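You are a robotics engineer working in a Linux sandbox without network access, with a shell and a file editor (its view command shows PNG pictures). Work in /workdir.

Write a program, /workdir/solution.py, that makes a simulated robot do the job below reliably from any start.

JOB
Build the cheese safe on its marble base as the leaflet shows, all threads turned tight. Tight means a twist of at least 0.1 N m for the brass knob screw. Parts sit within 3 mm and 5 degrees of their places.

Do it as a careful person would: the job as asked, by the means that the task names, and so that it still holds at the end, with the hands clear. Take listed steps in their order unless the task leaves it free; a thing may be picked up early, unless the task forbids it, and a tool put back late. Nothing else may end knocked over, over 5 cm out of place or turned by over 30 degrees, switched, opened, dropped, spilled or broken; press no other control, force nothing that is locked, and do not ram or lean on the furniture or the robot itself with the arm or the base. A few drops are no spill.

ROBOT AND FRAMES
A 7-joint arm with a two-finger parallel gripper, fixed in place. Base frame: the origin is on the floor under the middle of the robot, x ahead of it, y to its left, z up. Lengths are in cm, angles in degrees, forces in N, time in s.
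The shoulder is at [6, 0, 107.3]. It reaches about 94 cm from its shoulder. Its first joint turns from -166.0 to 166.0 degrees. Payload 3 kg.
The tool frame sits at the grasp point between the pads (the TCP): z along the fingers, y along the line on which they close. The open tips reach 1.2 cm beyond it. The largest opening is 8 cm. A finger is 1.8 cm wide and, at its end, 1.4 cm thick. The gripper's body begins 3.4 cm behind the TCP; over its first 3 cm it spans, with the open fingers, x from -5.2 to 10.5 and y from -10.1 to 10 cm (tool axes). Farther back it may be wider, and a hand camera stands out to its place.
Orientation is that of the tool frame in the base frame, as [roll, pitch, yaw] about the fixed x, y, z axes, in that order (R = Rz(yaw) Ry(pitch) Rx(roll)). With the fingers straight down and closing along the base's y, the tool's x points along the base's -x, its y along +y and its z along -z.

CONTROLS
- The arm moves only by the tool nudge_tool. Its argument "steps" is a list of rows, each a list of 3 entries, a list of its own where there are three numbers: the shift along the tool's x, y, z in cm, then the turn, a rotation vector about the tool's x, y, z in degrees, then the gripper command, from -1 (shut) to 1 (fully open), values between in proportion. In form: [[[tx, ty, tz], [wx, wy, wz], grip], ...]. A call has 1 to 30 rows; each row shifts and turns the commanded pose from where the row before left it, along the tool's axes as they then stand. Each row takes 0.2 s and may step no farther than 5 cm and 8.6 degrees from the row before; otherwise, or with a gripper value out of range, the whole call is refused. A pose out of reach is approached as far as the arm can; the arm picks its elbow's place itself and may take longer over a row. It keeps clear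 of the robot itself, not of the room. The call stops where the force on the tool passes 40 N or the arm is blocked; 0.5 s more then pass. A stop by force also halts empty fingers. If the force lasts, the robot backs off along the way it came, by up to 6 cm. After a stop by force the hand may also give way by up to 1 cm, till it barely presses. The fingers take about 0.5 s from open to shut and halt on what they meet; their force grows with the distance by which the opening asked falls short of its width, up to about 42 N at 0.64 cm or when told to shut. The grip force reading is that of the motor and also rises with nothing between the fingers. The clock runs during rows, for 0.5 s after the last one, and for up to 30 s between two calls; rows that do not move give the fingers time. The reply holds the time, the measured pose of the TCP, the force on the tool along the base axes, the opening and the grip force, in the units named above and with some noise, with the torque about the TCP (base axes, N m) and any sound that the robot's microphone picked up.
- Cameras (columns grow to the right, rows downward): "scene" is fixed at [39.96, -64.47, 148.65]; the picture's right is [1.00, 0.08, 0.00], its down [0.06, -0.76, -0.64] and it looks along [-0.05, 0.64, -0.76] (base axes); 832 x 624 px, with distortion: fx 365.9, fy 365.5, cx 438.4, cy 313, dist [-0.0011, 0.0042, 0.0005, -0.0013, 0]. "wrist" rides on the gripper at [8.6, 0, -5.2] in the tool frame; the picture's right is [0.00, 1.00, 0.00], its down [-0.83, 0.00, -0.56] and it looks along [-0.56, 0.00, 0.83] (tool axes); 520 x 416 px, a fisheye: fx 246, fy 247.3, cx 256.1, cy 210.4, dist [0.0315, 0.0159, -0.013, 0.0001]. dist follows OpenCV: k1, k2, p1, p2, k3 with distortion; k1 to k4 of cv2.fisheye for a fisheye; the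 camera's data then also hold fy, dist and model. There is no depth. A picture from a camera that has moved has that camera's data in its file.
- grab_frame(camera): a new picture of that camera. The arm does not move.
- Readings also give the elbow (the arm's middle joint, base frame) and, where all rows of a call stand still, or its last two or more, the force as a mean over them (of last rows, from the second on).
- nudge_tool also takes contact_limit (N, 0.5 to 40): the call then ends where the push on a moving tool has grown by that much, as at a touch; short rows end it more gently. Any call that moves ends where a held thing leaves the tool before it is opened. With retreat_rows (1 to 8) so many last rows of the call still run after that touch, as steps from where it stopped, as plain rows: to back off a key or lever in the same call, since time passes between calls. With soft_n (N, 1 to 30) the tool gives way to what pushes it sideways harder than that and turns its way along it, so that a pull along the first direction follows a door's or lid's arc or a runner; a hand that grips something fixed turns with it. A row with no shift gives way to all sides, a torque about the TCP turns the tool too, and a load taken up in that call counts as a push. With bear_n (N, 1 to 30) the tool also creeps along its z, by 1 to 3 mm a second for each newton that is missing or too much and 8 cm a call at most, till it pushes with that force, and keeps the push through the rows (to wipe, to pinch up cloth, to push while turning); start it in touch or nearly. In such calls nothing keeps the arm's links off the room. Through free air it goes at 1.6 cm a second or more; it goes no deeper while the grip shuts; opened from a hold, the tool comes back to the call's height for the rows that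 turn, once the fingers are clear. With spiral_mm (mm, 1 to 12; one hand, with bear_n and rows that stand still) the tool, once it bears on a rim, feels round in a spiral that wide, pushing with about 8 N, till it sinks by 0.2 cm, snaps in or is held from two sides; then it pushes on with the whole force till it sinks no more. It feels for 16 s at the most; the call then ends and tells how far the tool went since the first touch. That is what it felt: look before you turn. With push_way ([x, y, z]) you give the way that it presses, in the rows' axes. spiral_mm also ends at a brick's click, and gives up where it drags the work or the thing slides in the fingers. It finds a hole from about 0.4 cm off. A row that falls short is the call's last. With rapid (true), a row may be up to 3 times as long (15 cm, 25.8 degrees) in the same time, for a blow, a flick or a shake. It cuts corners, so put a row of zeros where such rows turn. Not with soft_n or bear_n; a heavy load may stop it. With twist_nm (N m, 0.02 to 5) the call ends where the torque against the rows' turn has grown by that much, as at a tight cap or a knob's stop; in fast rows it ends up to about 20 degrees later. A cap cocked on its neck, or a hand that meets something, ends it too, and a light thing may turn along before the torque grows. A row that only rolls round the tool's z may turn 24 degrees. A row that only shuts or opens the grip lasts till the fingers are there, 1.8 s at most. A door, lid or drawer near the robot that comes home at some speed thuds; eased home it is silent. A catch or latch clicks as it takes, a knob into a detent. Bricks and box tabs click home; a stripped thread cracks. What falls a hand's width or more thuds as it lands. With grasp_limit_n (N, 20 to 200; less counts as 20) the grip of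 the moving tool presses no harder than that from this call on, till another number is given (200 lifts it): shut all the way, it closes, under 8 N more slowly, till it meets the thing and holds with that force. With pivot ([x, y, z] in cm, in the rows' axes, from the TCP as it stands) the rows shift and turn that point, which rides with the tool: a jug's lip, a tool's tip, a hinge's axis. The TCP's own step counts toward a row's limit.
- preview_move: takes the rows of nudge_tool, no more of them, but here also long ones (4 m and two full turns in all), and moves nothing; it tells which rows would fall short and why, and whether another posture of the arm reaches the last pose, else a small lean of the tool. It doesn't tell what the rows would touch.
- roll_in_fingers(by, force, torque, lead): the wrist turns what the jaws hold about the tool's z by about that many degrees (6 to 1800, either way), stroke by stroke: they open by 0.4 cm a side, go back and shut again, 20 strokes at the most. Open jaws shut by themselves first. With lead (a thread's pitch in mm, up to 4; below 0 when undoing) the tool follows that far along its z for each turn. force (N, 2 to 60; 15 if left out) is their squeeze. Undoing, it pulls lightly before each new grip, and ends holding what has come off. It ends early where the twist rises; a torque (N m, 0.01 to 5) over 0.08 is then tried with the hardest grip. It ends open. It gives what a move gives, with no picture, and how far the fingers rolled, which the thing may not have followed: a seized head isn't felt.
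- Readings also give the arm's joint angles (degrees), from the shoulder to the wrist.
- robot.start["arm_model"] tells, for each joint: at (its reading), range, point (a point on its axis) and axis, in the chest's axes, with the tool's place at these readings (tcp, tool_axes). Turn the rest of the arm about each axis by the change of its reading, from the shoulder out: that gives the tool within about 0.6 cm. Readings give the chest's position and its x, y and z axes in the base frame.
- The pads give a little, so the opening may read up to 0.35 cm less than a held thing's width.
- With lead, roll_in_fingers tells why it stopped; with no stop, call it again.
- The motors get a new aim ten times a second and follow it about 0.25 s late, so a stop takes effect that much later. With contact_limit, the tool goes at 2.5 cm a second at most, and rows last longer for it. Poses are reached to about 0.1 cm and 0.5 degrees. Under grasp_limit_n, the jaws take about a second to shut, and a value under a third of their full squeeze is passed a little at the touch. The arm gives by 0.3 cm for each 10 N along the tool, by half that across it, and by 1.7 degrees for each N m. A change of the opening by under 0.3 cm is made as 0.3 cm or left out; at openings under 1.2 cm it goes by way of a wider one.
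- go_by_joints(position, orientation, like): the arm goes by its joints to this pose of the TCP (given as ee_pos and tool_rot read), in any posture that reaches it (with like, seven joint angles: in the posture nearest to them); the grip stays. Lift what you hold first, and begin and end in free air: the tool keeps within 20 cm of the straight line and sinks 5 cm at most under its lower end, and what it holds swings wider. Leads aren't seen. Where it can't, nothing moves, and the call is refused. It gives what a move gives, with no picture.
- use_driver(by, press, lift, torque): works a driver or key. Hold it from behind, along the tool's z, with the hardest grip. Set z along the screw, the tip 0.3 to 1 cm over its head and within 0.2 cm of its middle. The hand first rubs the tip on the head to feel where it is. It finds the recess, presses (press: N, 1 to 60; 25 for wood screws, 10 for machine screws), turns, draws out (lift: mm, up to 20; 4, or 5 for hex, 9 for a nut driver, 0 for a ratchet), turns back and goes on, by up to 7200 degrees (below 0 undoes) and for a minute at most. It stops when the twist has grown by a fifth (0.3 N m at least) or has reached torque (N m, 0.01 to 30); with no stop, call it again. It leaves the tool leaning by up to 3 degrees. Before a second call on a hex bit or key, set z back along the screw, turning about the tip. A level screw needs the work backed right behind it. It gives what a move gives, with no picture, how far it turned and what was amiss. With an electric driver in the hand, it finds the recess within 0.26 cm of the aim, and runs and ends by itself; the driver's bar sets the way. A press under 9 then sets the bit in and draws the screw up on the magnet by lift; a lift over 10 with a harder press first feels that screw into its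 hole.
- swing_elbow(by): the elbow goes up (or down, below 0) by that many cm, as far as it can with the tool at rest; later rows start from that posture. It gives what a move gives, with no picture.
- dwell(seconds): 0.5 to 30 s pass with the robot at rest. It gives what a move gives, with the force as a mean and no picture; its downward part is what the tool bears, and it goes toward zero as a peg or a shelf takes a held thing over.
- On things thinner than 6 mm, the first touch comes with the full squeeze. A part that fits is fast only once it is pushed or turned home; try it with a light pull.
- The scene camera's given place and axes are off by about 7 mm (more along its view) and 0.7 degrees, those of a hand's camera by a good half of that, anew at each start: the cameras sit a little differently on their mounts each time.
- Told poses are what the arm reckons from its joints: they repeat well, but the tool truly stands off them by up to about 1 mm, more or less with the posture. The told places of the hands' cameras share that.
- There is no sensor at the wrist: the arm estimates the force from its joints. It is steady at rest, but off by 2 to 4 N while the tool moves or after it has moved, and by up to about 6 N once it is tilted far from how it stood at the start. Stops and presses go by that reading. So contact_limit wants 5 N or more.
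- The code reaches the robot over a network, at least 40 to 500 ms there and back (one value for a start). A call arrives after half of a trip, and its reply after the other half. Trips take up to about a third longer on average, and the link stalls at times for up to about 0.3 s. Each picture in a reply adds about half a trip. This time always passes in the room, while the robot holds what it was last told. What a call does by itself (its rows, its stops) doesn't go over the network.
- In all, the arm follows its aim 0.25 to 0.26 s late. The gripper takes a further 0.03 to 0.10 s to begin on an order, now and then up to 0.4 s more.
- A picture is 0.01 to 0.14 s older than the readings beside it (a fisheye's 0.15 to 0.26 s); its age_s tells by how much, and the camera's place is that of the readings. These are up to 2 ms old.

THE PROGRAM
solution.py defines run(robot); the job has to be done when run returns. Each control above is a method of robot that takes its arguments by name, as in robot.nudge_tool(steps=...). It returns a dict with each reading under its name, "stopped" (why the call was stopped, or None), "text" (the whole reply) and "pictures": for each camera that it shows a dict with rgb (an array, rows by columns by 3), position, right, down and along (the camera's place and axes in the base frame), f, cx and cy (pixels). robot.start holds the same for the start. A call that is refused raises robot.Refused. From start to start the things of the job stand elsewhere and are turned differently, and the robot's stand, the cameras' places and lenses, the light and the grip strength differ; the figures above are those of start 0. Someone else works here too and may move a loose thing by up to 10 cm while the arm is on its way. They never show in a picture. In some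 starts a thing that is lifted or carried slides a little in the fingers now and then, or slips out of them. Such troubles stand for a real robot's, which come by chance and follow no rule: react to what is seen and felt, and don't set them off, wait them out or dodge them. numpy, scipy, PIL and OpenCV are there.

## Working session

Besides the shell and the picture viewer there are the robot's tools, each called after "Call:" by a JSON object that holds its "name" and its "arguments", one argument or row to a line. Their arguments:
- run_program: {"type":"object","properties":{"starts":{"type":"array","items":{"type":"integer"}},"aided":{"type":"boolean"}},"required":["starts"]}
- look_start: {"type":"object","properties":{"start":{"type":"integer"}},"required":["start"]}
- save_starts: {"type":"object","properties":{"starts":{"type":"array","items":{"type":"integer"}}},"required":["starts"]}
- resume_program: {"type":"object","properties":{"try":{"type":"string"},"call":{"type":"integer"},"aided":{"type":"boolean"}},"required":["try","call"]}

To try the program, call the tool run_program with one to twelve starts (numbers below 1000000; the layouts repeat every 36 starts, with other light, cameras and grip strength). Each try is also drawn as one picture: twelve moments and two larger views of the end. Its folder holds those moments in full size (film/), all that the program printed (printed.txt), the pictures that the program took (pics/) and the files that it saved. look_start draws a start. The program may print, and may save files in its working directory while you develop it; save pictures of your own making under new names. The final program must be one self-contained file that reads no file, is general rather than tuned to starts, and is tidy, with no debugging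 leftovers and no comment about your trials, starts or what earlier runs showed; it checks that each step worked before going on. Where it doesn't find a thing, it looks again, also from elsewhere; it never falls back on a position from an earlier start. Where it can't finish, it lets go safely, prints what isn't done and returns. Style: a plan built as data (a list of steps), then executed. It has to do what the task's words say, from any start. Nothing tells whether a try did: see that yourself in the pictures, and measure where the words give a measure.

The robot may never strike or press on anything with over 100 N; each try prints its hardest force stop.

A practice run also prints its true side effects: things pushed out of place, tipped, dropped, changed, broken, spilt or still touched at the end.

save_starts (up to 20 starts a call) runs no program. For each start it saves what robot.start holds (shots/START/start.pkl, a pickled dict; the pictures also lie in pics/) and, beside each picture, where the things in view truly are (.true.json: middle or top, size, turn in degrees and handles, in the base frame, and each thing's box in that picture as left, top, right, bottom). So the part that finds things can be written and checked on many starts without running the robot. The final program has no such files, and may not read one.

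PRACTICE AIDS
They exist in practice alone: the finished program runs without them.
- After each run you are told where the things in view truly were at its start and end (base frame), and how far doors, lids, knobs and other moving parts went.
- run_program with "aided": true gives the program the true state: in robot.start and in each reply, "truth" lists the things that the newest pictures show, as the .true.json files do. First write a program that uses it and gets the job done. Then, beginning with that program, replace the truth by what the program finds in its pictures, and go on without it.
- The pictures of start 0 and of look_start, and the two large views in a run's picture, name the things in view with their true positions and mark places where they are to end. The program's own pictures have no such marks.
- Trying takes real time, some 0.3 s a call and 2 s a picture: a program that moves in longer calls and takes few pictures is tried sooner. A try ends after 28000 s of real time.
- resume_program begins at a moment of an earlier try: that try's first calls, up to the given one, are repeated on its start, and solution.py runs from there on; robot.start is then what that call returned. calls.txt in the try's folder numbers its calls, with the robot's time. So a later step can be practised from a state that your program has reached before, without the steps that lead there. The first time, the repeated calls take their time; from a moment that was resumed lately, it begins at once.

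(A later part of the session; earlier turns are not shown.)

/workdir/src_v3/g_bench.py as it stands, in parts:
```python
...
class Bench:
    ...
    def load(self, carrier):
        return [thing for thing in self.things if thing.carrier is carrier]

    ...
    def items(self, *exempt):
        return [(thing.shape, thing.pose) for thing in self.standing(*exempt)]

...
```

View /workdir/runs/070_start78/film.png

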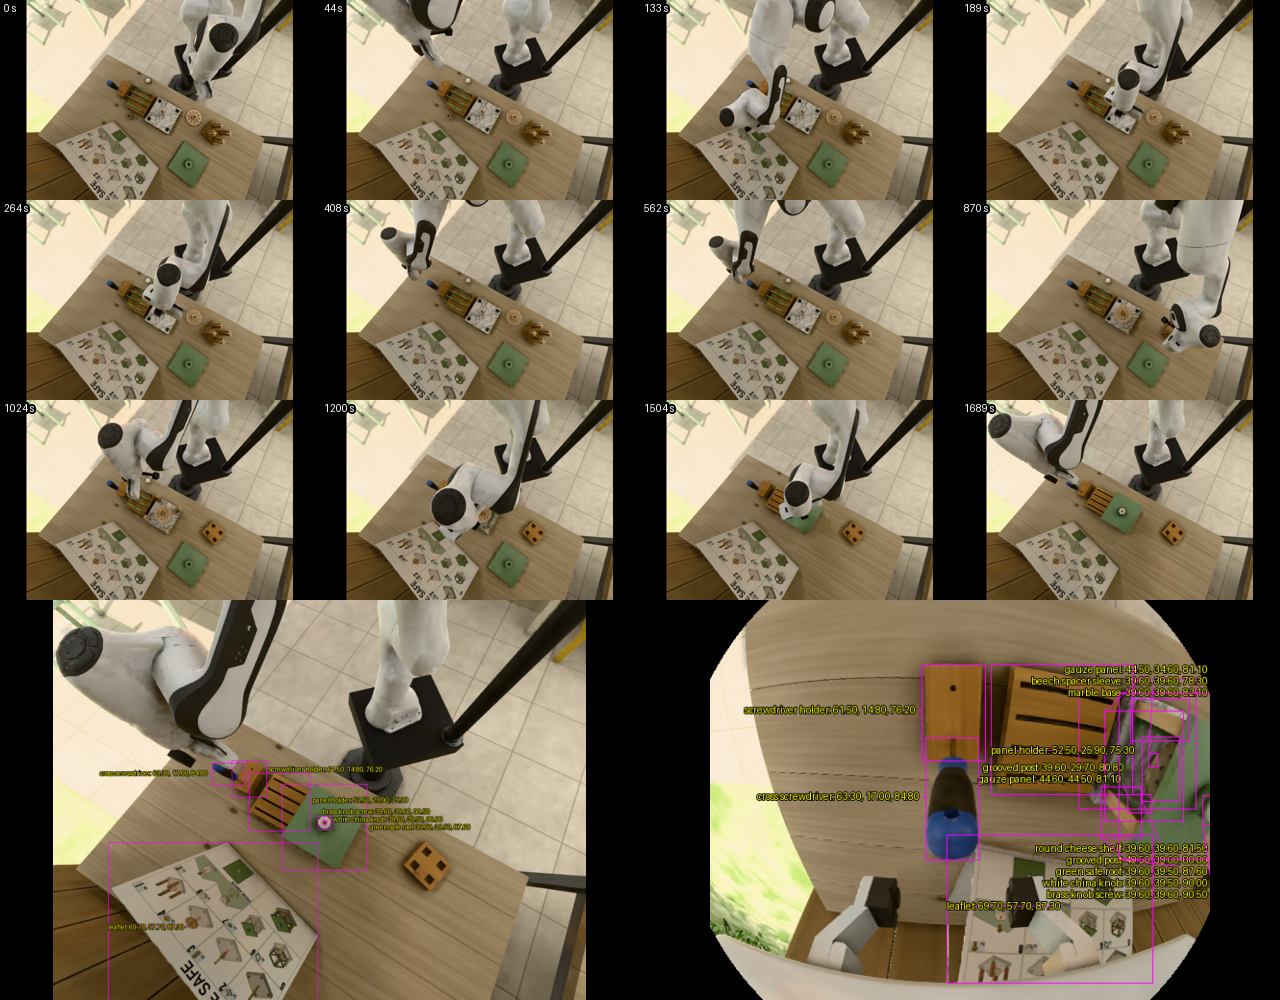

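```bash
cd /workdir; ls runs/070_start78/pics | grep png | sed -n 18,110p | tr '\n' ' '; cat > /tmp/t.py <<'EOF'
import sys, glob, cv2, numpy as np
run=sys.argv[1]; idx=[int(a) for a in sys.argv[2].split(',')]
fs=sorted(glob.glob(f'/workdir/runs/{run}/pics/*wrist.png'))
ims=[]
for i in idx:
    im=cv2.imread(fs[i]); 
    im=im[110:410,110:410]
    im=cv2.resize(im,(400,400),interpolation=cv2.INTER_CUBIC)
    cv2.putText(im,fs[i].split('/')[-1][:4]+f' #{i}',(5,20),0,0.6,(0,255,255),2)
    ims.append(im)
while len(ims)%4: ims.append(np.zeros_like(ims[0]))
cv2.imwrite('/workdir/view/t.png',np.vstack([np.hstack(ims[i:i+4]) for i in range(0,len(ims),4)]))
EOF
python3 /tmp/t.py 070_start78 18,19,20,21,22,23,26,34,42,50,53,56
```

```text
041_wrist.png 044_wrist.png 046_wrist.png 057_wrist.png 060_wrist.png 069_wrist.png 072_wrist.png 078_wrist.png 084_wrist.png 090_wrist.png 096_wrist.png 100_wrist.png 105_wrist.png 111_wrist.png 115_wrist.png 121_wrist.png 127_wrist.png 131_wrist.png 135_wrist.png 141_wrist.png 149_wrist.png 152_wrist.png 158_wrist.png 163_wrist.png 169_wrist.png 174_wrist.png 180_wrist.png 184_wrist.png 189_wrist.png 193_wrist.png 197_wrist.png 202_wrist.png 206_wrist.png 210_wrist.png 214_wrist.png 224_wrist.png 227_wrist.png 231_wrist.png 235_wrist.png 240_wrist.png 244_wrist.png 248_wrist.png 253_wrist.png 257_wrist.png 261_wrist.png 266_wrist.png 270_wrist.png 274_wrist.png 279_wrist.png 283_wrist.png 290_wrist.png 294_wrist.png 298_wrist.png 302_wrist.png 306_wrist.png 311_wrist.png 315_wrist.png 319_wrist.png 324_wrist.png 328_wrist.png 332_wrist.png 336_wrist.png 341_wrist.png 352_wrist.png 354_wrist.png 357_wrist.png 359_wrist.png 361_wrist.png 363_wrist.png 366_wrist.png 368_wrist.png 372_wrist.png 374_wrist.png 383_wrist.png 386_wrist.png 392_wrist.png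 396_wrist.png 398_wrist.png 404_wrist.png 407_wrist.png 414_wrist.png 417_wrist.png 419_wrist.png 422_wrist.png 425_wrist.png 427_wrist.png 436_wrist.png 439_wrist.png 443_wrist.png 449_wrist.png 452_wrist.png 454_wrist.png 463_wrist.png 
```

View /workdir/view/t.png

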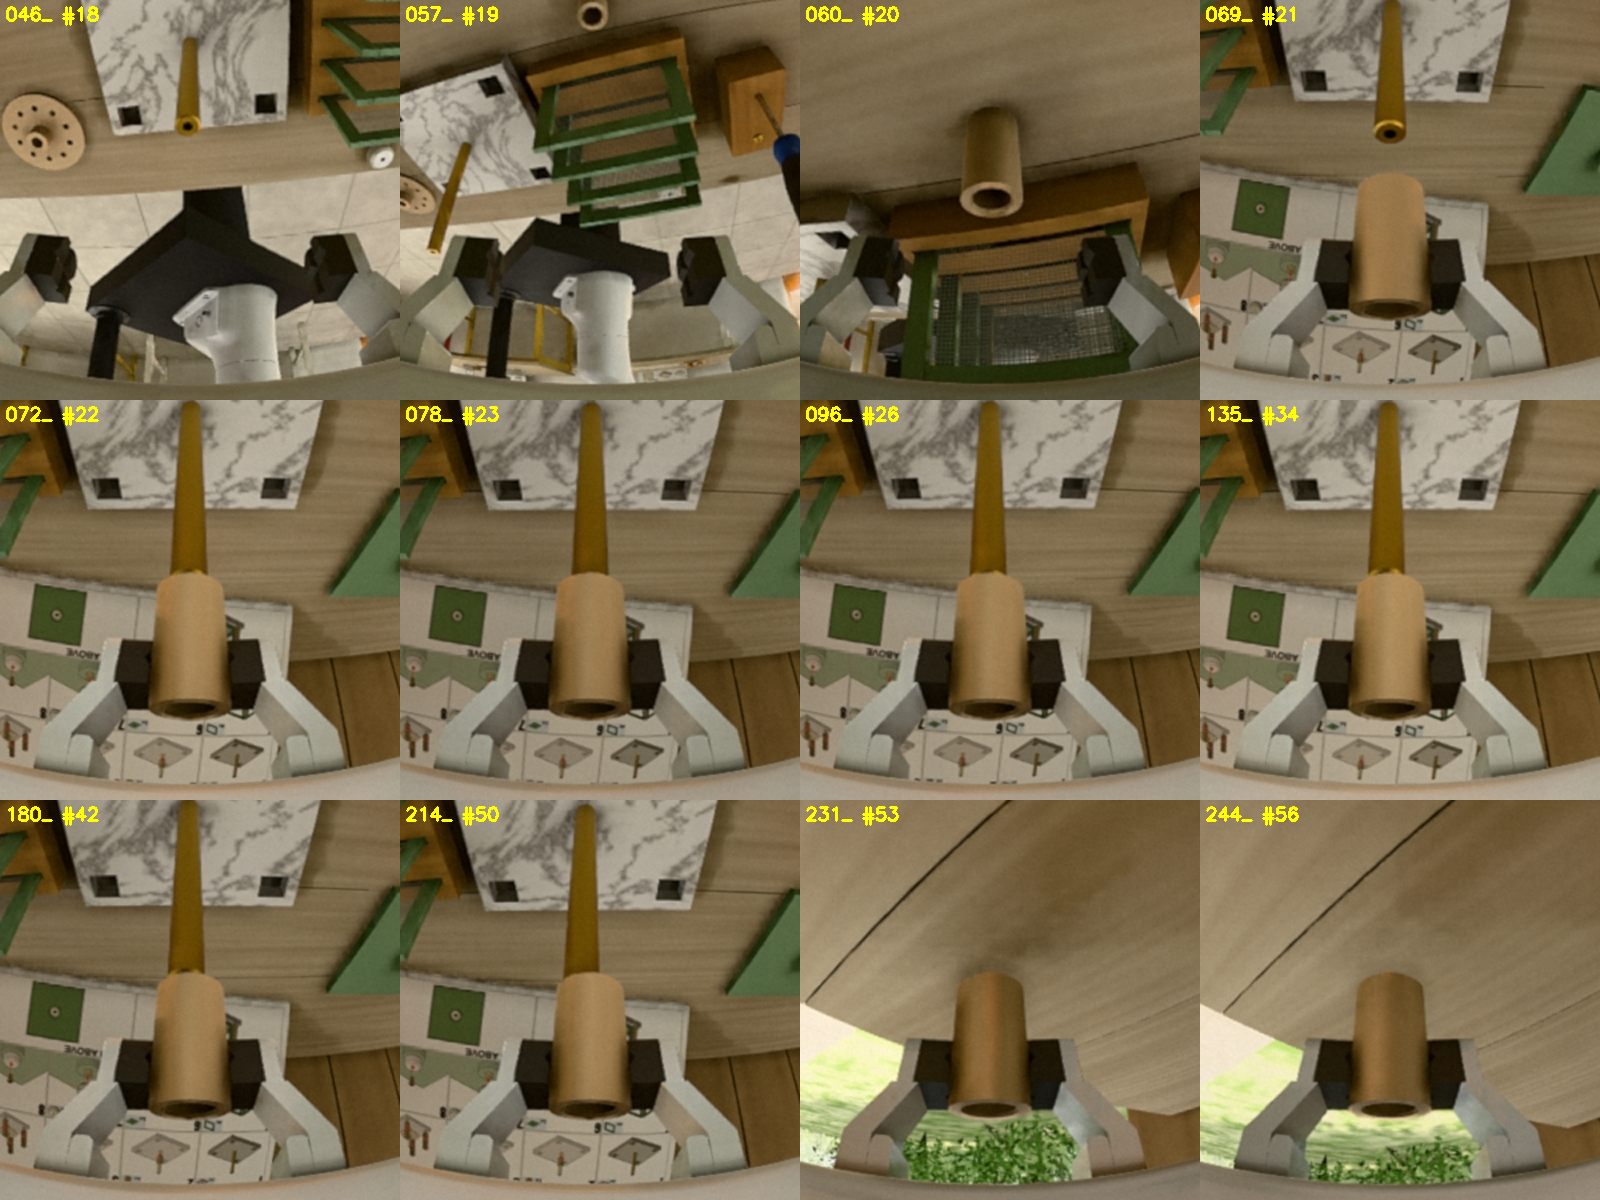

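```bash
cd /workdir; cp solution.py /workdir/final_070.py; echo "CAP[0]=90" > dev/cap.py; cat dev/build.py | head -40; python3 dev/build.py dev/cap.py; tail -3 solution.py
```

```text
"""build.py [final] | [resume RUN 'step name'] | [tail files]"""
import glob,sys,re,pickle
s=''.join(open(f).read() for f in sorted(glob.glob('/workdir/src/*.py')))
a=sys.argv[1:]
if a[:1]==['final']:
    s=''.join(l for l in s.splitlines(True) if not re.match(r'\s*dbg\w*\(',l))
else:
    s+=open('/workdir/dev/dbg.py').read()
    if a[:1]==['resume']:
        import numpy as np
        folder=glob.glob(f'/workdir/runs/{a[1]}*')[0]; st=[x for x in pickle.load(open(folder+'/rec.pkl','rb'))['steps'] if x['name'].startswith(a[2]) and ('#' in x['name'])==('#' in a[2])][-1]
        if not isinstance(st['table'][2],tuple):
            g={}; exec(open('/workdir/dev/lib.py').read(),g); t=g['table_of'](g['Run'](folder.split('/')[-1]),st); st['table']=(*st['table'][:2],(t.p,t.R))
        s+=f"\nRESUME=(pickle.loads({pickle.dumps(st)!r}),{st['name']!r})\n"; print('resume',folder.split('workdir/')[1],'call',st['call']); a=a[3:]
    for f in a: s+=open(f).read()
open('/workdir/solution.py','w').write(s); compile(s,'solution.py','exec')
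    finally:
        dbg('END cpu %.0f'%time.process_time()); pickle.dump(_REC,open('rec.pkl','wb'))
CAP[0]=90
```

```bash
cd /workdir; sed -n 560,642p src/h_hands.py; sed -n 1,60p src/h_hands.py
```

```text
            views = [self.see(part, before)]
            if planned.gap(part.pose)[0] < 1.0 and planned.gap(part.pose)[1] < 10:
                arm.creep(before())
                views.append(arm.picture())
                if bench.confirm(part.ground, views[-1], 0.2) or norm(part.pose.p - unconfirmed_at) < 0.4:
                    if part.ground.kind in LOOSE_HOLDERS:
                        bench.fit_lean(part, views)
                    if part.colours is None:
                        bench.learn_colours(part, views)
                    if planned.gap(part.pose)[1] < 4 or part.kind != "post":
                        return grasp
                unconfirmed_at = part.pose.p
        raise Trouble(f"the hand cannot get at the {part.kind} or at its place")

    def pinch(self, part, tool):
        """Shuts the fingers at a pose. Where their tips come close over something, they feel for it first."""
        arm, others = self.arm, self.bench.surroundings(part)
        deeper = tool.raised(-0.4 if part.kind == "screw" else -0.2)
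        if self.tip_gap([deeper], arm.opening, others) < 0:
            arm.creep(tool.raised(0.5))
            arm.move(tool if arm.feel(tool.raised(-0.75), pace=0.1) else arm.aim.raised(0.1))
        else:
            arm.creep(tool)
        arm.grip(0)

    def scoop_up(self, beside, *way):
        """Gets a finger under a flat panel, then lifts and shuts in one go, before the panel can slide away."""
        arm = self.arm
        arm.creep(beside.raised(0.6))
        over = 0.0 if arm.feel(beside, 7, 0.15) else arm.pose.p[2] - beside.p[2] + 0.08
        arm.move(beside.raised(over))
        arm.creep(way[0].raised(over), 12)
        arm.go(through([station_of(pose.raised(over)) for pose in way], 1.2), opening=0)

    def pick(self, part, seats):
        """Takes a part in such a way that it can go into one of the seats, or come nearer to that."""
        arm, rule, holder = self.arm, HANDLING[part.kind], part.carrier
        if holder and not part.home:
            part.home = Seat(holder, part.place, HOLDER_HIGH[holder.kind] - part.place.p[2])
        grasp = self.come_near(part, seats)
        opening, (before, *way, tool) = self.way_in(part, part.pose, grasp)
        arm.grip(opening)
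        arm.move(before)
        if way:
            self.scoop_up(*way, tool)
        else:
            self.pinch(part, tool)
        dbg("width", part.kind, arm.width)
        if not rule.width - (0.5 if part.fallen else 0.25) < arm.width < rule.width + 0.25:
            arm.grip(opening)
            arm.creep(tool.varied([0, 0, -3, 0, 0, 0]) if way else before)
            part.misses += 1
            part.lost = part.fallen or part.misses > 1
            raise Trouble(f"the fingers missed the {part.kind}")
        # The shutting fingers centre the part between them and square it up.
        miss = Pose() if way else tool.inverse() @ arm.pose
        part.place = self.first_hold = (grasp @ Pose(miss.p * (1, 0, 1), turn(turn_of(miss.R) * Y))).inverse()
        part.carrier, part.misses, self.bound_for, self.mishaps = arm, 0, None, 0
        if part.kind == "post" and 3 < min(part.pose.lean, 180 - part.pose.lean) < 45:      # it may stick in a pit
            arm.creep(arm.aim.shifted(2.3 * part.pose.R[:, 2] * np.sign(part.pose.R[2, 2])), 15)
        elif holder or part.fallen:
            arm.lift(part.home.mouth + 0.9 if holder else 2)
        back = arm.aim.shifted(before.p - tool.p)
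        if part.kind == "screw" and holder or self.headroom(arm.aim) < min(1.0, self.headroom(back) - 0.2):
            arm.creep(back, 15)

    def headroom(self, tool):
        """How far the hand stays from everything as it rises from a pose."""
        cloud = self.bench.surroundings().cloud
        return min(clearance(within_reach(tool.raised(by), 0.3), self.arm.width, cloud) for by in range(2, 14, 2))

    def measure_hold(self, part, view):
        """Measures how a part sits in the fingers; tells whether it could."""
        if self.arm.width < 0.25:
            raise Trouble(f"the {part.kind} is no longer in the fingers")
        view.blockers, grasp, cloud = [], part.place.inverse(), part.shape.cloud
        odd = part.fallen and tilt_of(grasp) > 16
        shape = (FALLEN_SHAPES if odd else HELD_SHAPES)[part.kind]
        play = (0.15, 0.04, 0.15, 0.5, 2, 0) if odd else HANDLING[part.kind].play
        pinch = part.pose(np.clip(grasp.p, cloud.min(0) + 0.2, cloud.max(0) - 0.2))
        level = Pose(pinch, turn((heading(view.tool.R[:, 1]) - 90) * Z))
        if part.kind == "screw":


# ---------------------------------------------------------------------------------- handling

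class Handling(NamedTuple):
    """How a kind of part is held."""
    height: float       # of the grasp point over the foot of the standing part
    ledge: float        # of the surface under the fingertips over that foot
    width: float        # that the fingers read when they hold it
    opening: float      # of the fingers as they come in
    yaws: range         # the hand's possible headings in the part's frame
    tilts: tuple        # the hand's possible tilts
    play: tuple         # how much the part may shift and turn in the fingers, in the tool's axes
    pinches: tuple      # the heights at which it can be taken when it has fallen over


ANY_YAW, ANY_TILT = range(0, 360, 10), (0, 10, 15, -10, -15, -20, -24, -28, -32, -36, -40, -45)
ROUND_PLAY = (0.3, 0.1, 0.05, 0.5, 1, 0)
HANDLING = {
    "sleeve": Handling(3.3, 0.0, 2.3, 4.0, ANY_YAW, ANY_TILT, ROUND_PLAY, (2.1, 3.3)),
    "shelf": Handling(2.1, 0.6, 2.7, 4.4, ANY_YAW, ANY_TILT, ROUND_PLAY, ()),
    "post": Handling(10.5, 0.0, 2.17, 3.6, range(0, 360, 90), (0,), (0.2, 0.1, 0.04, 0.7, 1, 1), (8, 10.5, 6, 3)),
    "panel": Handling(9.8, 0.0, 0.55, 2.2, range(180, 181), (0,), (0.2, 0.03, 0.04, 0.3, 0.7, 0.3), ()),
    "roof": Handling(2.55, ROOF_PLATE, 4.27, 6.4, ANY_YAW, ANY_TILT, (0.2, 0.1, 0.04, 0.3, 0.7, 1), ()),
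    "knob": Handling(1.6, 0.0, 3.3, 5.0, ANY_YAW, ANY_TILT, ROUND_PLAY, (0.9,)),
    "screw": Handling(2.75, 1.3, 0.9, 2.4, range(0, 360, 5), (10, -10), (0.15, 0.05, 0.03, 0, 0, 0), (1.45, 0.6)),
    "driver": Handling(17.7, 0.0, 3.15, 5.0, range(90, 360, 180), (0,), (0.1, 0.05, 0.04, 0.7, 1, 0), (16.5, 18)),
}
# The turns that leave a part as it was.
SYMMETRIES = {"sleeve": [UPSIDE_DOWN], "post": [UPSIDE_DOWN], "panel": [turn(180 * axis) for axis in (X, Y, Z)]}
TOPPLES = {"knob": 98, "screw": 122}       # leans from which a part falls onto its side
# Where on the pads a fallen part may be pinched, in the tool's frame.
PADS = [np.array([x, 0, z]) for x in (0, -0.35, 0.35, -0.62, 0.62) for z in (0, 0.45, 0.75, 0.92)]
ROUGH_OPENING = 3.0     # takes in the screw at any angle
SET_BLIND = {"screw": "rack", "driver": "block"}      # holders that hardly show while such a fallen part is put in
HOLDER_HIGH = {"stand": SLAB, "rack": RACK_HIGH, "block": BLOCK_HIGH}
STEEPEST, STEEPEST_SHUT = np.cos(np.radians(72)), 0.72      # the fingers' least dip; the most of their shutting
SCOOP_TILT, PAD_STEP = 38, np.array([0, OPEN / 2 + 0.42, -1.15])
SLID_IN_FINGERS = grid(x=(1.0, 0.1), z=(2.0, 0.1), ry=(10, 1)) - (0, 0, 1.5, 0, 0, 0)
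SPUN_IN_FINGERS = grid(x=(0.45, 0.15), z=(0.72, 0.12), ry=(7.5, 1.5), rz=(10, 1)) - (0, 0, 0.6, 0, 0, 0)
# Where the hand holds a panel over the posts, in the base's frame.
OVER_SIDES = [SOCKET * toward(yaw) + (POST_TOP + PANEL_HIGH + 0.5) * Z for yaw in range(0, 360, 90)]
DRIVER_OUT = [(HANDLING["driver"].height + BLOCK_HIGH + 0.4) * Z]     # the same for the lifted screwdriver, in its own
# The grasps by which a thing can be slid over the table, and the width that the fingers read.
BY_ROD = [Pose((ROD_TOP - 1.6) * Z, pointing(yaw, tilt)) for yaw in ANY_YAW for tilt in (0, 15, 30)], 1.3
BY_HUB = [Pose((ROOF_SEAT + HANDLING["roof"].height) * Z, pointing(yaw)) for yaw in ANY_YAW], HANDLING["roof"].width
BY_BLOCK = [Pose((0, -4.3, 4.0), pointing(yaw, sign * tilt))
            for yaw, sign in ((90, 1), (-90, -1)) for tilt in range(0, 46, 5)], 5.9
# Sideways offsets that are tried in turn when a part does not go in.
OFFSETS = 0.1 * np.array([(x, y, 0) for x, y in ((0, 0), (0, 0), (0, 1), (0, -1), (1, 0), (-1, 0), (1, 1), (-1, -1),
                                                 (1, -1), (-1, 1), (0, 2), (0, -2), (2, 0), (-2, 0))])


class Seat(NamedTuple):
    """Where a part can be put. A lift is the part's height over that place."""
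    carrier: Thing      # None for the table
    place: Pose
    mouth: float        # the lift at which it enters
    drop: float = 0.0   # the highest lift at which it may be let go
```

Call:
{"name": "run_program", "arguments": {
  "starts": [78],
  "aided": true
}}

```text
start 78: the program crashed; ended at 237 s after 91 calls; force stops 0; side effects: none; picture: runs/071_start78/film.png
truly, at the start (base frame, cm): marble base middle [39.6, 39.6, 82.1], turned -45.0 degrees; beech spacer sleeve middle [61.7, 34.9, 76.1], turned 30.0 degrees; round cheese shelf middle [19.8, 46.4, 75.1], turned 147.0 degrees; grooved post middle [6.8, 60.4, 80.8], turned -61.0 degrees; grooved post middle [9.8, 55.2, 80.8], turned -61.0 degrees; grooved post middle [15.0, 58.1, 80.8], turned -61.0 degrees; grooved post middle [12.1, 63.3, 80.8], turned -61.0 degrees; gauze panel middle [48.4, 21.6, 79.7], turned -43.0 degrees; gauze panel middle [51.2, 24.5, 79.7], turned -43.0 degrees; gauze panel middle [53.9, 27.4, 79.7], turned -43.0 degrees; gauze panel middle [56.7, 30.3, 79.7], turned -43.0 degrees; green safe roof middle [32.2, 72.2, 75.4], turned 39.0 degrees; white china knob middle [44.0, 12.1, 75.0], turned -91.0 degrees; brass knob screw middle [59.6, 12.6, 78.0], turned -40.0 degrees; post holder middle [10.9, 59.2, 75.1], turned -61.0 degrees; panel holder middle [52.5, 25.9, 75.3], turned -43.0 degrees
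truly, at the end (base frame, cm): marble base middle [42.7, 44.9, 82.1], turned -41.0 degrees; beech spacer sleeve middle [61.7, 34.9, 76.1], turned 30.0 degrees; round cheese shelf middle [19.8, 46.4, 75.1], turned 147.0 degrees; grooved post middle [6.8, 60.4, 80.8], turned -61.0 degrees; grooved post middle [9.8, 55.2, 80.8], turned -61.0 degrees; grooved post middle [15.0, 58.1, 80.8], turned -61.0 degrees; grooved post middle [12.1, 63.3, 80.8], turned -61.0 degrees; gauze panel middle [48.4, 21.6, 79.7], turned -43.0 degrees; gauze panel middle [51.2, 24.5, 79.7], turned -43.0 degrees; gauze panel middle [53.9, 27.4, 79.7], turned -43.0 degrees; gauze panel middle [56.7, 30.3, 79.7], turned -43.0 degrees; green safe roof middle [32.2, 72.2, 75.4], turned 39.0 degrees; white china knob middle [44.0, 12.1, 75.0], turned -91.0 degrees; panel holder middle [52.5, 25.9, 75.3], turned -43.0 degrees; cross screwdriver middle [63.3, 17.0, 84.8], turned -134.0 degrees; screwdriver holder middle [61.6, 14.9, 76.2], turned -40.0 degrees
find the base: the base could not be measured
too many calls
```

```bash
cd /workdir; sed -n 60,90p src/h_hands.py; sed -n 190,262p runs/070_start78/calls.txt | awk '{printf "%s:%s%s ", $1,$2,substr($4,1,1)}'; echo; cat > solution.py <<'EOF'
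def run(robot):
    s = robot.start
    print({k: v for k, v in s.items() if k in ("ee_pos", "tool_rot", "stopped", "wrist_force", "width", "joint angles", "torque")})
EOF
```

```text
    def pose(self, lift=0.0):
        return (self.carrier.pose @ self.place if self.carrier else self.place).raised(lift)

    def lift_of(self, part):
        return part.pose.p[2] - self.pose().p[2]

    def turned(self, step):
        """The seat with the part turned about its axis by each multiple of the step."""
        return [self._replace(place=self.place @ Pose(R=turn(yaw * Z))) for yaw in range(0, 360, step)]


def poses_of(part):
    """Poses that describe a part equally well: upright ones if any, else with a level y axis if it is round."""
    poses = [turned_about_middle(part.shape, part.pose, R) for R in [np.eye(3)] + SYMMETRIES.get(part.kind, [])]
    if any(pose.lean < 15 for pose in poses) or part.kind not in SPINLESS:
        return [pose for pose in poses if pose.lean < 15] or poses
    return [pose @ Pose(R=turn((heading(pose.R[2]) + spin) * Z))
            for pose in poses for spin in ((0,) if pose.lean < 170 else (0, 30, 60))]


def lies_flat(pose):
    """Whether a panel's faces are too level for the fingers to shut on them."""
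    return abs(pose.R[2, 1]) > STEEPEST_SHUT


def tipped_up(pose, short=0.0):
    """A flat panel, tipped up about its lower long edge to where it can be pinched, or so many degrees less."""
    side = -np.sign(pose.R[2, 1])
    rise = max(0.0, 90 - SCOOP_TILT - short - heading((abs(pose.R[2, 1]), pose.R[2, 2])))
    return pose @ Pose(0.3 * side * Y, turn(rise * side * X)) @ Pose(-0.3 * side * Y)
190:387.4n 191:387.4g 192:389.5n 193:391.4n 194:391.4g 195:393.2n 196:395.8n 197:397.2n 198:397.3g 199:400.1n 200:402.6n 201:405.2n 202:405.3g 203:407.9n 204:410.4n 205:413.0n 206:413.1g 207:415.8n 208:418.4n 209:420.9n 210:421.0g 211:423.6n 212:426.2n 213:428.8n 214:428.9g 215:431.4n 216:434.0n 217:436.6n 218:436.6g 219:439.2n 220:441.8n 221:444.3n 222:444.4g 223:447.0n 224:449.6n 225:452.1n 226:452.1g 227:454.7n 228:457.1n 229:459.6n 230:459.7g 231:462.3n 232:464.9n 233:467.4n 234:467.5g 235:470.1n 236:472.7n 237:475.2n 238:475.2g 239:477.9n 240:480.4n 241:482.9n 242:483.0g 243:485.6n 244:488.0n 245:490.5n 246:490.6g 247:493.2n 248:495.8n 249:498.3n 250:499.5n 251:501.7n 252:504.0n 253:504.1g 254:506.7n 255:508.5n 256:508.5g 257:510.3n 258:512.9n 259:515.4n 260:515.5g 261:518.1n 262:520.7n 
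```

Call:
{"name": "resume_program", "arguments": {
  "try": "runs/070_start78",
  "call": 59
}}

```text
start 78: the program ran to its end; ended at 162 s after 0 calls; force stops 0; side effects: cs sleeve is still touched; picture: runs/072_start78/film.png
truly, at the start (base frame, cm): marble base middle [39.6, 39.6, 82.1], turned -45.0 degrees; beech spacer sleeve middle [61.7, 34.9, 76.1], turned 30.0 degrees; round cheese shelf middle [19.8, 46.4, 75.1], turned 147.0 degrees; grooved post middle [6.8, 60.4, 80.8], turned -61.0 degrees; grooved post middle [9.8, 55.2, 80.8], turned -61.0 degrees; grooved post middle [15.0, 58.1, 80.8], turned -61.0 degrees; grooved post middle [12.1, 63.3, 80.8], turned -61.0 degrees; gauze panel middle [48.4, 21.6, 79.7], turned -43.0 degrees; gauze panel middle [51.2, 24.5, 79.7], turned -43.0 degrees; gauze panel middle [53.9, 27.4, 79.7], turned -43.0 degrees; gauze panel middle [56.7, 30.3, 79.7], turned -43.0 degrees; green safe roof middle [32.2, 72.2, 75.4], turned 39.0 degrees; white china knob middle [44.0, 12.1, 75.0], turned -91.0 degrees; brass knob screw middle [59.6, 12.6, 78.0], turned -40.0 degrees; post holder middle [10.9, 59.2, 75.1], turned -61.0 degrees; panel holder middle [52.5, 25.9, 75.3], turned -43.0 degrees
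truly, at the end (base frame, cm): marble base middle [39.6, 39.6, 82.1], turned -45.0 degrees; beech spacer sleeve middle [39.6, 39.6, 89.5], turned -135.0 degrees; round cheese shelf middle [19.8, 46.4, 75.1], turned 147.0 degrees; grooved post middle [6.8, 60.4, 80.8], turned -61.0 degrees; grooved post middle [9.8, 55.2, 80.8], turned -61.0 degrees; grooved post middle [15.0, 58.1, 80.8], turned -61.0 degrees; grooved post middle [12.1, 63.3, 80.8], turned -61.0 degrees; gauze panel middle [48.4, 21.6, 79.7], turned -43.0 degrees; gauze panel middle [51.2, 24.5, 79.7], turned -43.0 degrees; gauze panel middle [53.9, 27.4, 79.7], turned -43.0 degrees; gauze panel middle [56.7, 30.3, 79.7], turned -43.0 degrees; green safe roof middle [32.2, 72.2, 75.4], turned 39.0 degrees; white china knob middle [44.0, 12.1, 75.0], turned -91.0 degrees; brass knob screw middle [59.6, 12.6, 78.0], turned -40.0 degrees; panel holder middle [52.5, 25.9, 75.3], turned -43.0 degrees; cross screwdriver middle [63.3, 17.0, 84.8], turned -134.0 degrees
{'stopped': "stopped in row 8: the force on the tool changed by as much as was asked; the commanded pose now lies on the row's line, as far along as the tool got", 'ee_pos': [39.57, 39.58, 90.74], 'tool_rot': [-179.9, 13.1, -134.9], 'wrist_force': [-0.1, -0.5, 0.6], 'torque': [-0.15, 0.02, 0.12], 'width': 2.36, 'joint angles': [49.8, 6.8, -0.3, 142.4, -3.4, 17.8, 7.6]}
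```

```bash
cd /workdir; cat > /tmp/c.py <<'EOF'
import json,glob,numpy as np
fs=sorted(glob.glob('/workdir/runs/070_start78/pics/*wrist.json'))
for i in list(range(20,36))+list(range(49,86)):
    d=json.load(open(fs[i])); a=np.array(d['along']); dn=np.array(d['down']); r=np.array(d['right'])
    # tool axes
    y=r; z=0.83*a-0.56*dn; x=-0.56*a-0.83*dn
    p=np.array(d['position'])-8.6*x+5.2*z
    print(i,fs[i].split('/')[-1][:3],p.round(2),np.degrees(np.arcsin([x[2],y[2]])).round(1))
EOF
python3 /tmp/c.py
```

```text
20 060 [62.4  35.41 81.88] [-10.3   0. ]
21 069 [39.66 39.75 96.67] [-10.1  -0.3]
22 072 [39.6  39.68 94.03] [-13.2  -0.1]
23 078 [39.55 39.56 94.  ] [-13.2  -0.1]
24 084 [39.54 39.61 94.16] [-14.2  -0.1]
25 090 [39.59 39.48 94.14] [-14.    0.4]
26 096 [39.5  39.62 94.02] [-13.5   0.1]
27 100 [39.48 39.54 94.05] [-14.1  -0.1]
28 105 [39.7  39.68 94.02] [-13.4   0.1]
29 111 [39.6  39.52 94.12] [-13.4   0.1]
30 115 [39.64 39.64 94.07] [-13.4   0.1]
31 121 [39.47 39.64 94.12] [-12.9  -0.2]
32 127 [39.61 39.49 94.09] [-13.4   0. ]
33 131 [39.64 39.43 94.03] [-13.3   0.4]
34 135 [39.54 39.74 94.07] [-12.9   0.1]
35 141 [39.48 39.61 94.11] [-14.    0.2]
49 210 [39.61 39.79 94.11] [-13.1   0. ]
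50 214 [39.1  39.53 94.13] [-13.6   0.2]
51 224 [7.706e+01 8.000e-02 8.135e+01] [-14.5  -0.2]
52 227 [77.09  0.18 79.84] [-14.4  -0.2]
53 231 [77.1   0.16 78.95] [-14.5  -0.2]
54 235 [75.24  0.09 80.  ] [-10.6   0.2]
55 240 [7.504e+01 2.000e-02 7.994e+01] [-10.6   0.2]
56 244 [75.45  0.13 80.01] [-10.6   0.1]
57 248 [75.25  0.22 80.03] [-10.6   0.2]
58 253 [ 7.534e+01 -3.000e-02  7.999e+01] [-10.6   0.2]
59 257 [75.07  0.26 80.01] [-10.6   0.2]
60 261 [75.55  0.   79.97] [-10.5  -0.2]
61 266 [75.37  0.37 79.96] [-10.5  -0.2]
62 270 [ 7.515e+01 -4.000e-02  7.994e+01] [-10.5  -0.2]
63 274 [7.498e+01 8.000e-02 8.005e+01] [-10.5  -0.2]
64 279 [75.71  0.29 80.05] [-10.5  -0.2]
65 283 [75.19  0.54 79.98] [-10.5  -0.2]
66 290 [75.28  0.18 83.5 ] [-10.5  -0.2]
67 294 [75.29  0.2  84.01] [-10.5  -0.2]
68 298 [75.31  0.15 79.97] [-10.5  -0.2]
69 302 [75.34  0.11 79.96] [-10.5  -0.2]
70 306 [75.1   0.16 80.03] [-10.5  -0.2]
71 311 [75.46  0.14 80.03] [-10.5  -0.2]
72 315 [75.34  0.44 80.  ] [-10.5  -0.2]
73 319 [ 7.526e+01 -5.000e-02  7.997e+01] [-10.5  -0.2]
74 324 [75.08  0.45 79.91] [-10.5  -0.2]
75 328 [ 7.548e+01 -4.000e-02  8.004e+01] [-10.5  -0.2]
76 332 [75.52  0.39 79.94] [-10.5  -0.2]
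77 336 [ 7.508e+01 -2.000e-02  7.998e+01] [-10.5  -0.2]
78 341 [74.88  0.25 79.95] [-10.5  -0.2]
79 352 [80.56  0.83 98.83] [-0.4 -0. ]
80 354 [79.2  -2.6  98.82] [-0.5  0.2]
81 357 [75.55 -2.11 98.83] [-0.3  0. ]
82 359 [75.02  1.55 98.84] [-0.2 -0.1]
83 361 [78.4   2.94 98.79] [-0.2 -0.3]
84 363 [74.53  2.93 82.24] [ 0.  -0.2]
85 366 [73.65 -2.01 82.23] [-0.   0.1]
```

Call:
{"name": "resume_program", "arguments": {
  "try": "runs/070_start78",
  "call": 204
}}

```text
start 78: the program ran to its end; ended at 411 s after 0 calls; force stops 0; side effects: cs sleeve is still touched; picture: runs/073_start78/film.png
truly, at the start (base frame, cm): marble base middle [39.6, 39.6, 82.1], turned -45.0 degrees; beech spacer sleeve middle [61.7, 34.9, 76.1], turned 30.0 degrees; round cheese shelf middle [19.8, 46.4, 75.1], turned 147.0 degrees; grooved post middle [6.8, 60.4, 80.8], turned -61.0 degrees; grooved post middle [9.8, 55.2, 80.8], turned -61.0 degrees; grooved post middle [15.0, 58.1, 80.8], turned -61.0 degrees; grooved post middle [12.1, 63.3, 80.8], turned -61.0 degrees; gauze panel middle [48.4, 21.6, 79.7], turned -43.0 degrees; gauze panel middle [51.2, 24.5, 79.7], turned -43.0 degrees; gauze panel middle [53.9, 27.4, 79.7], turned -43.0 degrees; gauze panel middle [56.7, 30.3, 79.7], turned -43.0 degrees; green safe roof middle [32.2, 72.2, 75.4], turned 39.0 degrees; white china knob middle [44.0, 12.1, 75.0], turned -91.0 degrees; brass knob screw middle [59.6, 12.6, 78.0], turned -40.0 degrees; post holder middle [10.9, 59.2, 75.1], turned -61.0 degrees; panel holder middle [52.5, 25.9, 75.3], turned -43.0 degrees
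truly, at the end (base frame, cm): marble base middle [39.6, 39.6, 82.1], turned -45.0 degrees; beech spacer sleeve middle [75.0, -0.2, 82.1], turned 180.0 degrees; round cheese shelf middle [19.8, 46.4, 75.1], turned 147.0 degrees; grooved post middle [6.8, 60.4, 80.8], turned -61.0 degrees; grooved post middle [9.8, 55.2, 80.8], turned -61.0 degrees; grooved post middle [15.0, 58.1, 80.8], turned -61.0 degrees; grooved post middle [12.1, 63.3, 80.8], turned -61.0 degrees; gauze panel middle [48.4, 21.6, 79.7], turned -43.0 degrees; gauze panel middle [51.2, 24.5, 79.7], turned -43.0 degrees; gauze panel middle [53.9, 27.4, 79.7], turned -43.0 degrees; gauze panel middle [56.7, 30.3, 79.7], turned -43.0 degrees; green safe roof middle [32.2, 72.2, 75.4], turned 39.0 degrees; white china knob middle [44.0, 12.1, 75.0], turned -91.0 degrees; brass knob screw middle [59.6, 12.6, 78.0], turned -40.0 degrees; cross screwdriver middle [63.3, 17.0, 84.8], turned -134.0 degrees; screwdriver holder middle [61.6, 14.9, 76.2], turned -40.0 degrees
{'stopped': None, 'ee_pos': [75.04, -0.23, 83.29], 'tool_rot': [-178.8, 9.8, -179.8], 'wrist_force': [-0.4, -0.1, 1.3], 'torque': [-0.08, -0.12, 0.0], 'width': 2.36, 'joint angles': [6.4, 39.0, -6.8, 102.0, 5.9, 29.5, -3.5]}
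```

```bash
cd /workdir; sed -n 20,107p src/a_geometry.py; grep -n "def fit_pose" -A62 src/d_vision.py
```

```text
# ---------------------------------------------------------------------------------- geometry

X, Y, Z = np.eye(3)
by_first = itemgetter(0)


def turn(vector):
    """The rotation matrix of a rotation vector."""
    return Rotation.from_rotvec(np.asarray(vector, float), degrees=True).as_matrix()


def turn_of(matrix):
    """The rotation vector of a rotation matrix."""
    return Rotation.from_matrix(matrix).as_rotvec(degrees=True)


def unit(v):
    v = np.asarray(v, float)
    return v / (np.linalg.norm(v, axis=-1, keepdims=True) + 1e-12)


def norm(v):
    return float(np.linalg.norm(v))


def wrap(angle, period=360.0):
    return (angle + period / 2) % period - period / 2


def heading(v):
    return float(np.degrees(np.arctan2(v[1], v[0])))


def toward(angle):
    return turn(angle * Z) @ X


def angle_between(a, b):
    return float(np.degrees(np.arctan2(norm(np.cross(a, b)), np.dot(a, b))))


def swing(a, b):
    """The smallest rotation that takes direction a to direction b."""
    return turn(unit(np.cross(a, b)) * angle_between(a, b))


class Pose:
    """A place and an orientation."""

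    def __init__(self, p=(0, 0, 0), R=None):
        self.p = np.array(p, float)
        self.R = np.eye(3) if R is None else np.array(R, float)

    @staticmethod
    def upright(p, yaw=0.0):
        return Pose(p, turn(yaw * Z))

    def __matmul__(self, other):
        return Pose(self.p + self.R @ other.p, self.R @ other.R)

    def __call__(self, points):
        return np.asarray(points, float) @ self.R.T + self.p

    def inverse(self):
        return Pose(-self.R.T @ self.p, self.R.T)

    def shifted(self, by):
        return Pose(self.p + by, self.R)

    def raised(self, by):
        return self.shifted(by * Z)

    def varied(self, x):
        """Shifted by x[:3] and turned by x[3:], both in its own axes."""
        return self @ Pose(x[:3], turn(x[3:6]))

    def gap(self, other):
        """The distance and the angle to another pose."""
        return norm(self.p - other.p), norm(turn_of(self.R.T @ other.R))

    @property
    def yaw(self):
        return heading(self.R[:, 0])

    @property
    def lean(self):
        return angle_between(self.R[:, 2], Z)

214:def fit_pose(views, shape, pose, spread, frame=None, moves=None, enough=0.88, reaches=(4, 3, 2, 1.5, 1.5)):
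215-    """Refines a shape's pose. The spread says how far it may shift and turn in the given frame.
216-
217-    Where that doesn't fit well enough, it starts again from the most promising of the moves.
218-    """
219-    frame = frame or pose
220-    within = frame.inverse() @ pose
221-
222-    def refine(start):
223-        origin = start @ within.inverse()
224-        fit = fit_edges([(view, shape, lambda x, view=view: (origin.varied(x) @ within, view.camera))
225-                         for view in views], spread, reaches)
226-        fit.pose = origin.varied(fit.x) @ within
227-        return fit
228-
229-    near = refine(pose)
230-    if moves is None or near.quality >= enough:
231-        return near
232-    others = [refine(start) for start in islice(sweep(views, shape, pose, frame, moves), 3)]
233-    return max([near] + others, key=lambda fit: fit.quality + 0.05 * (fit is near))
```

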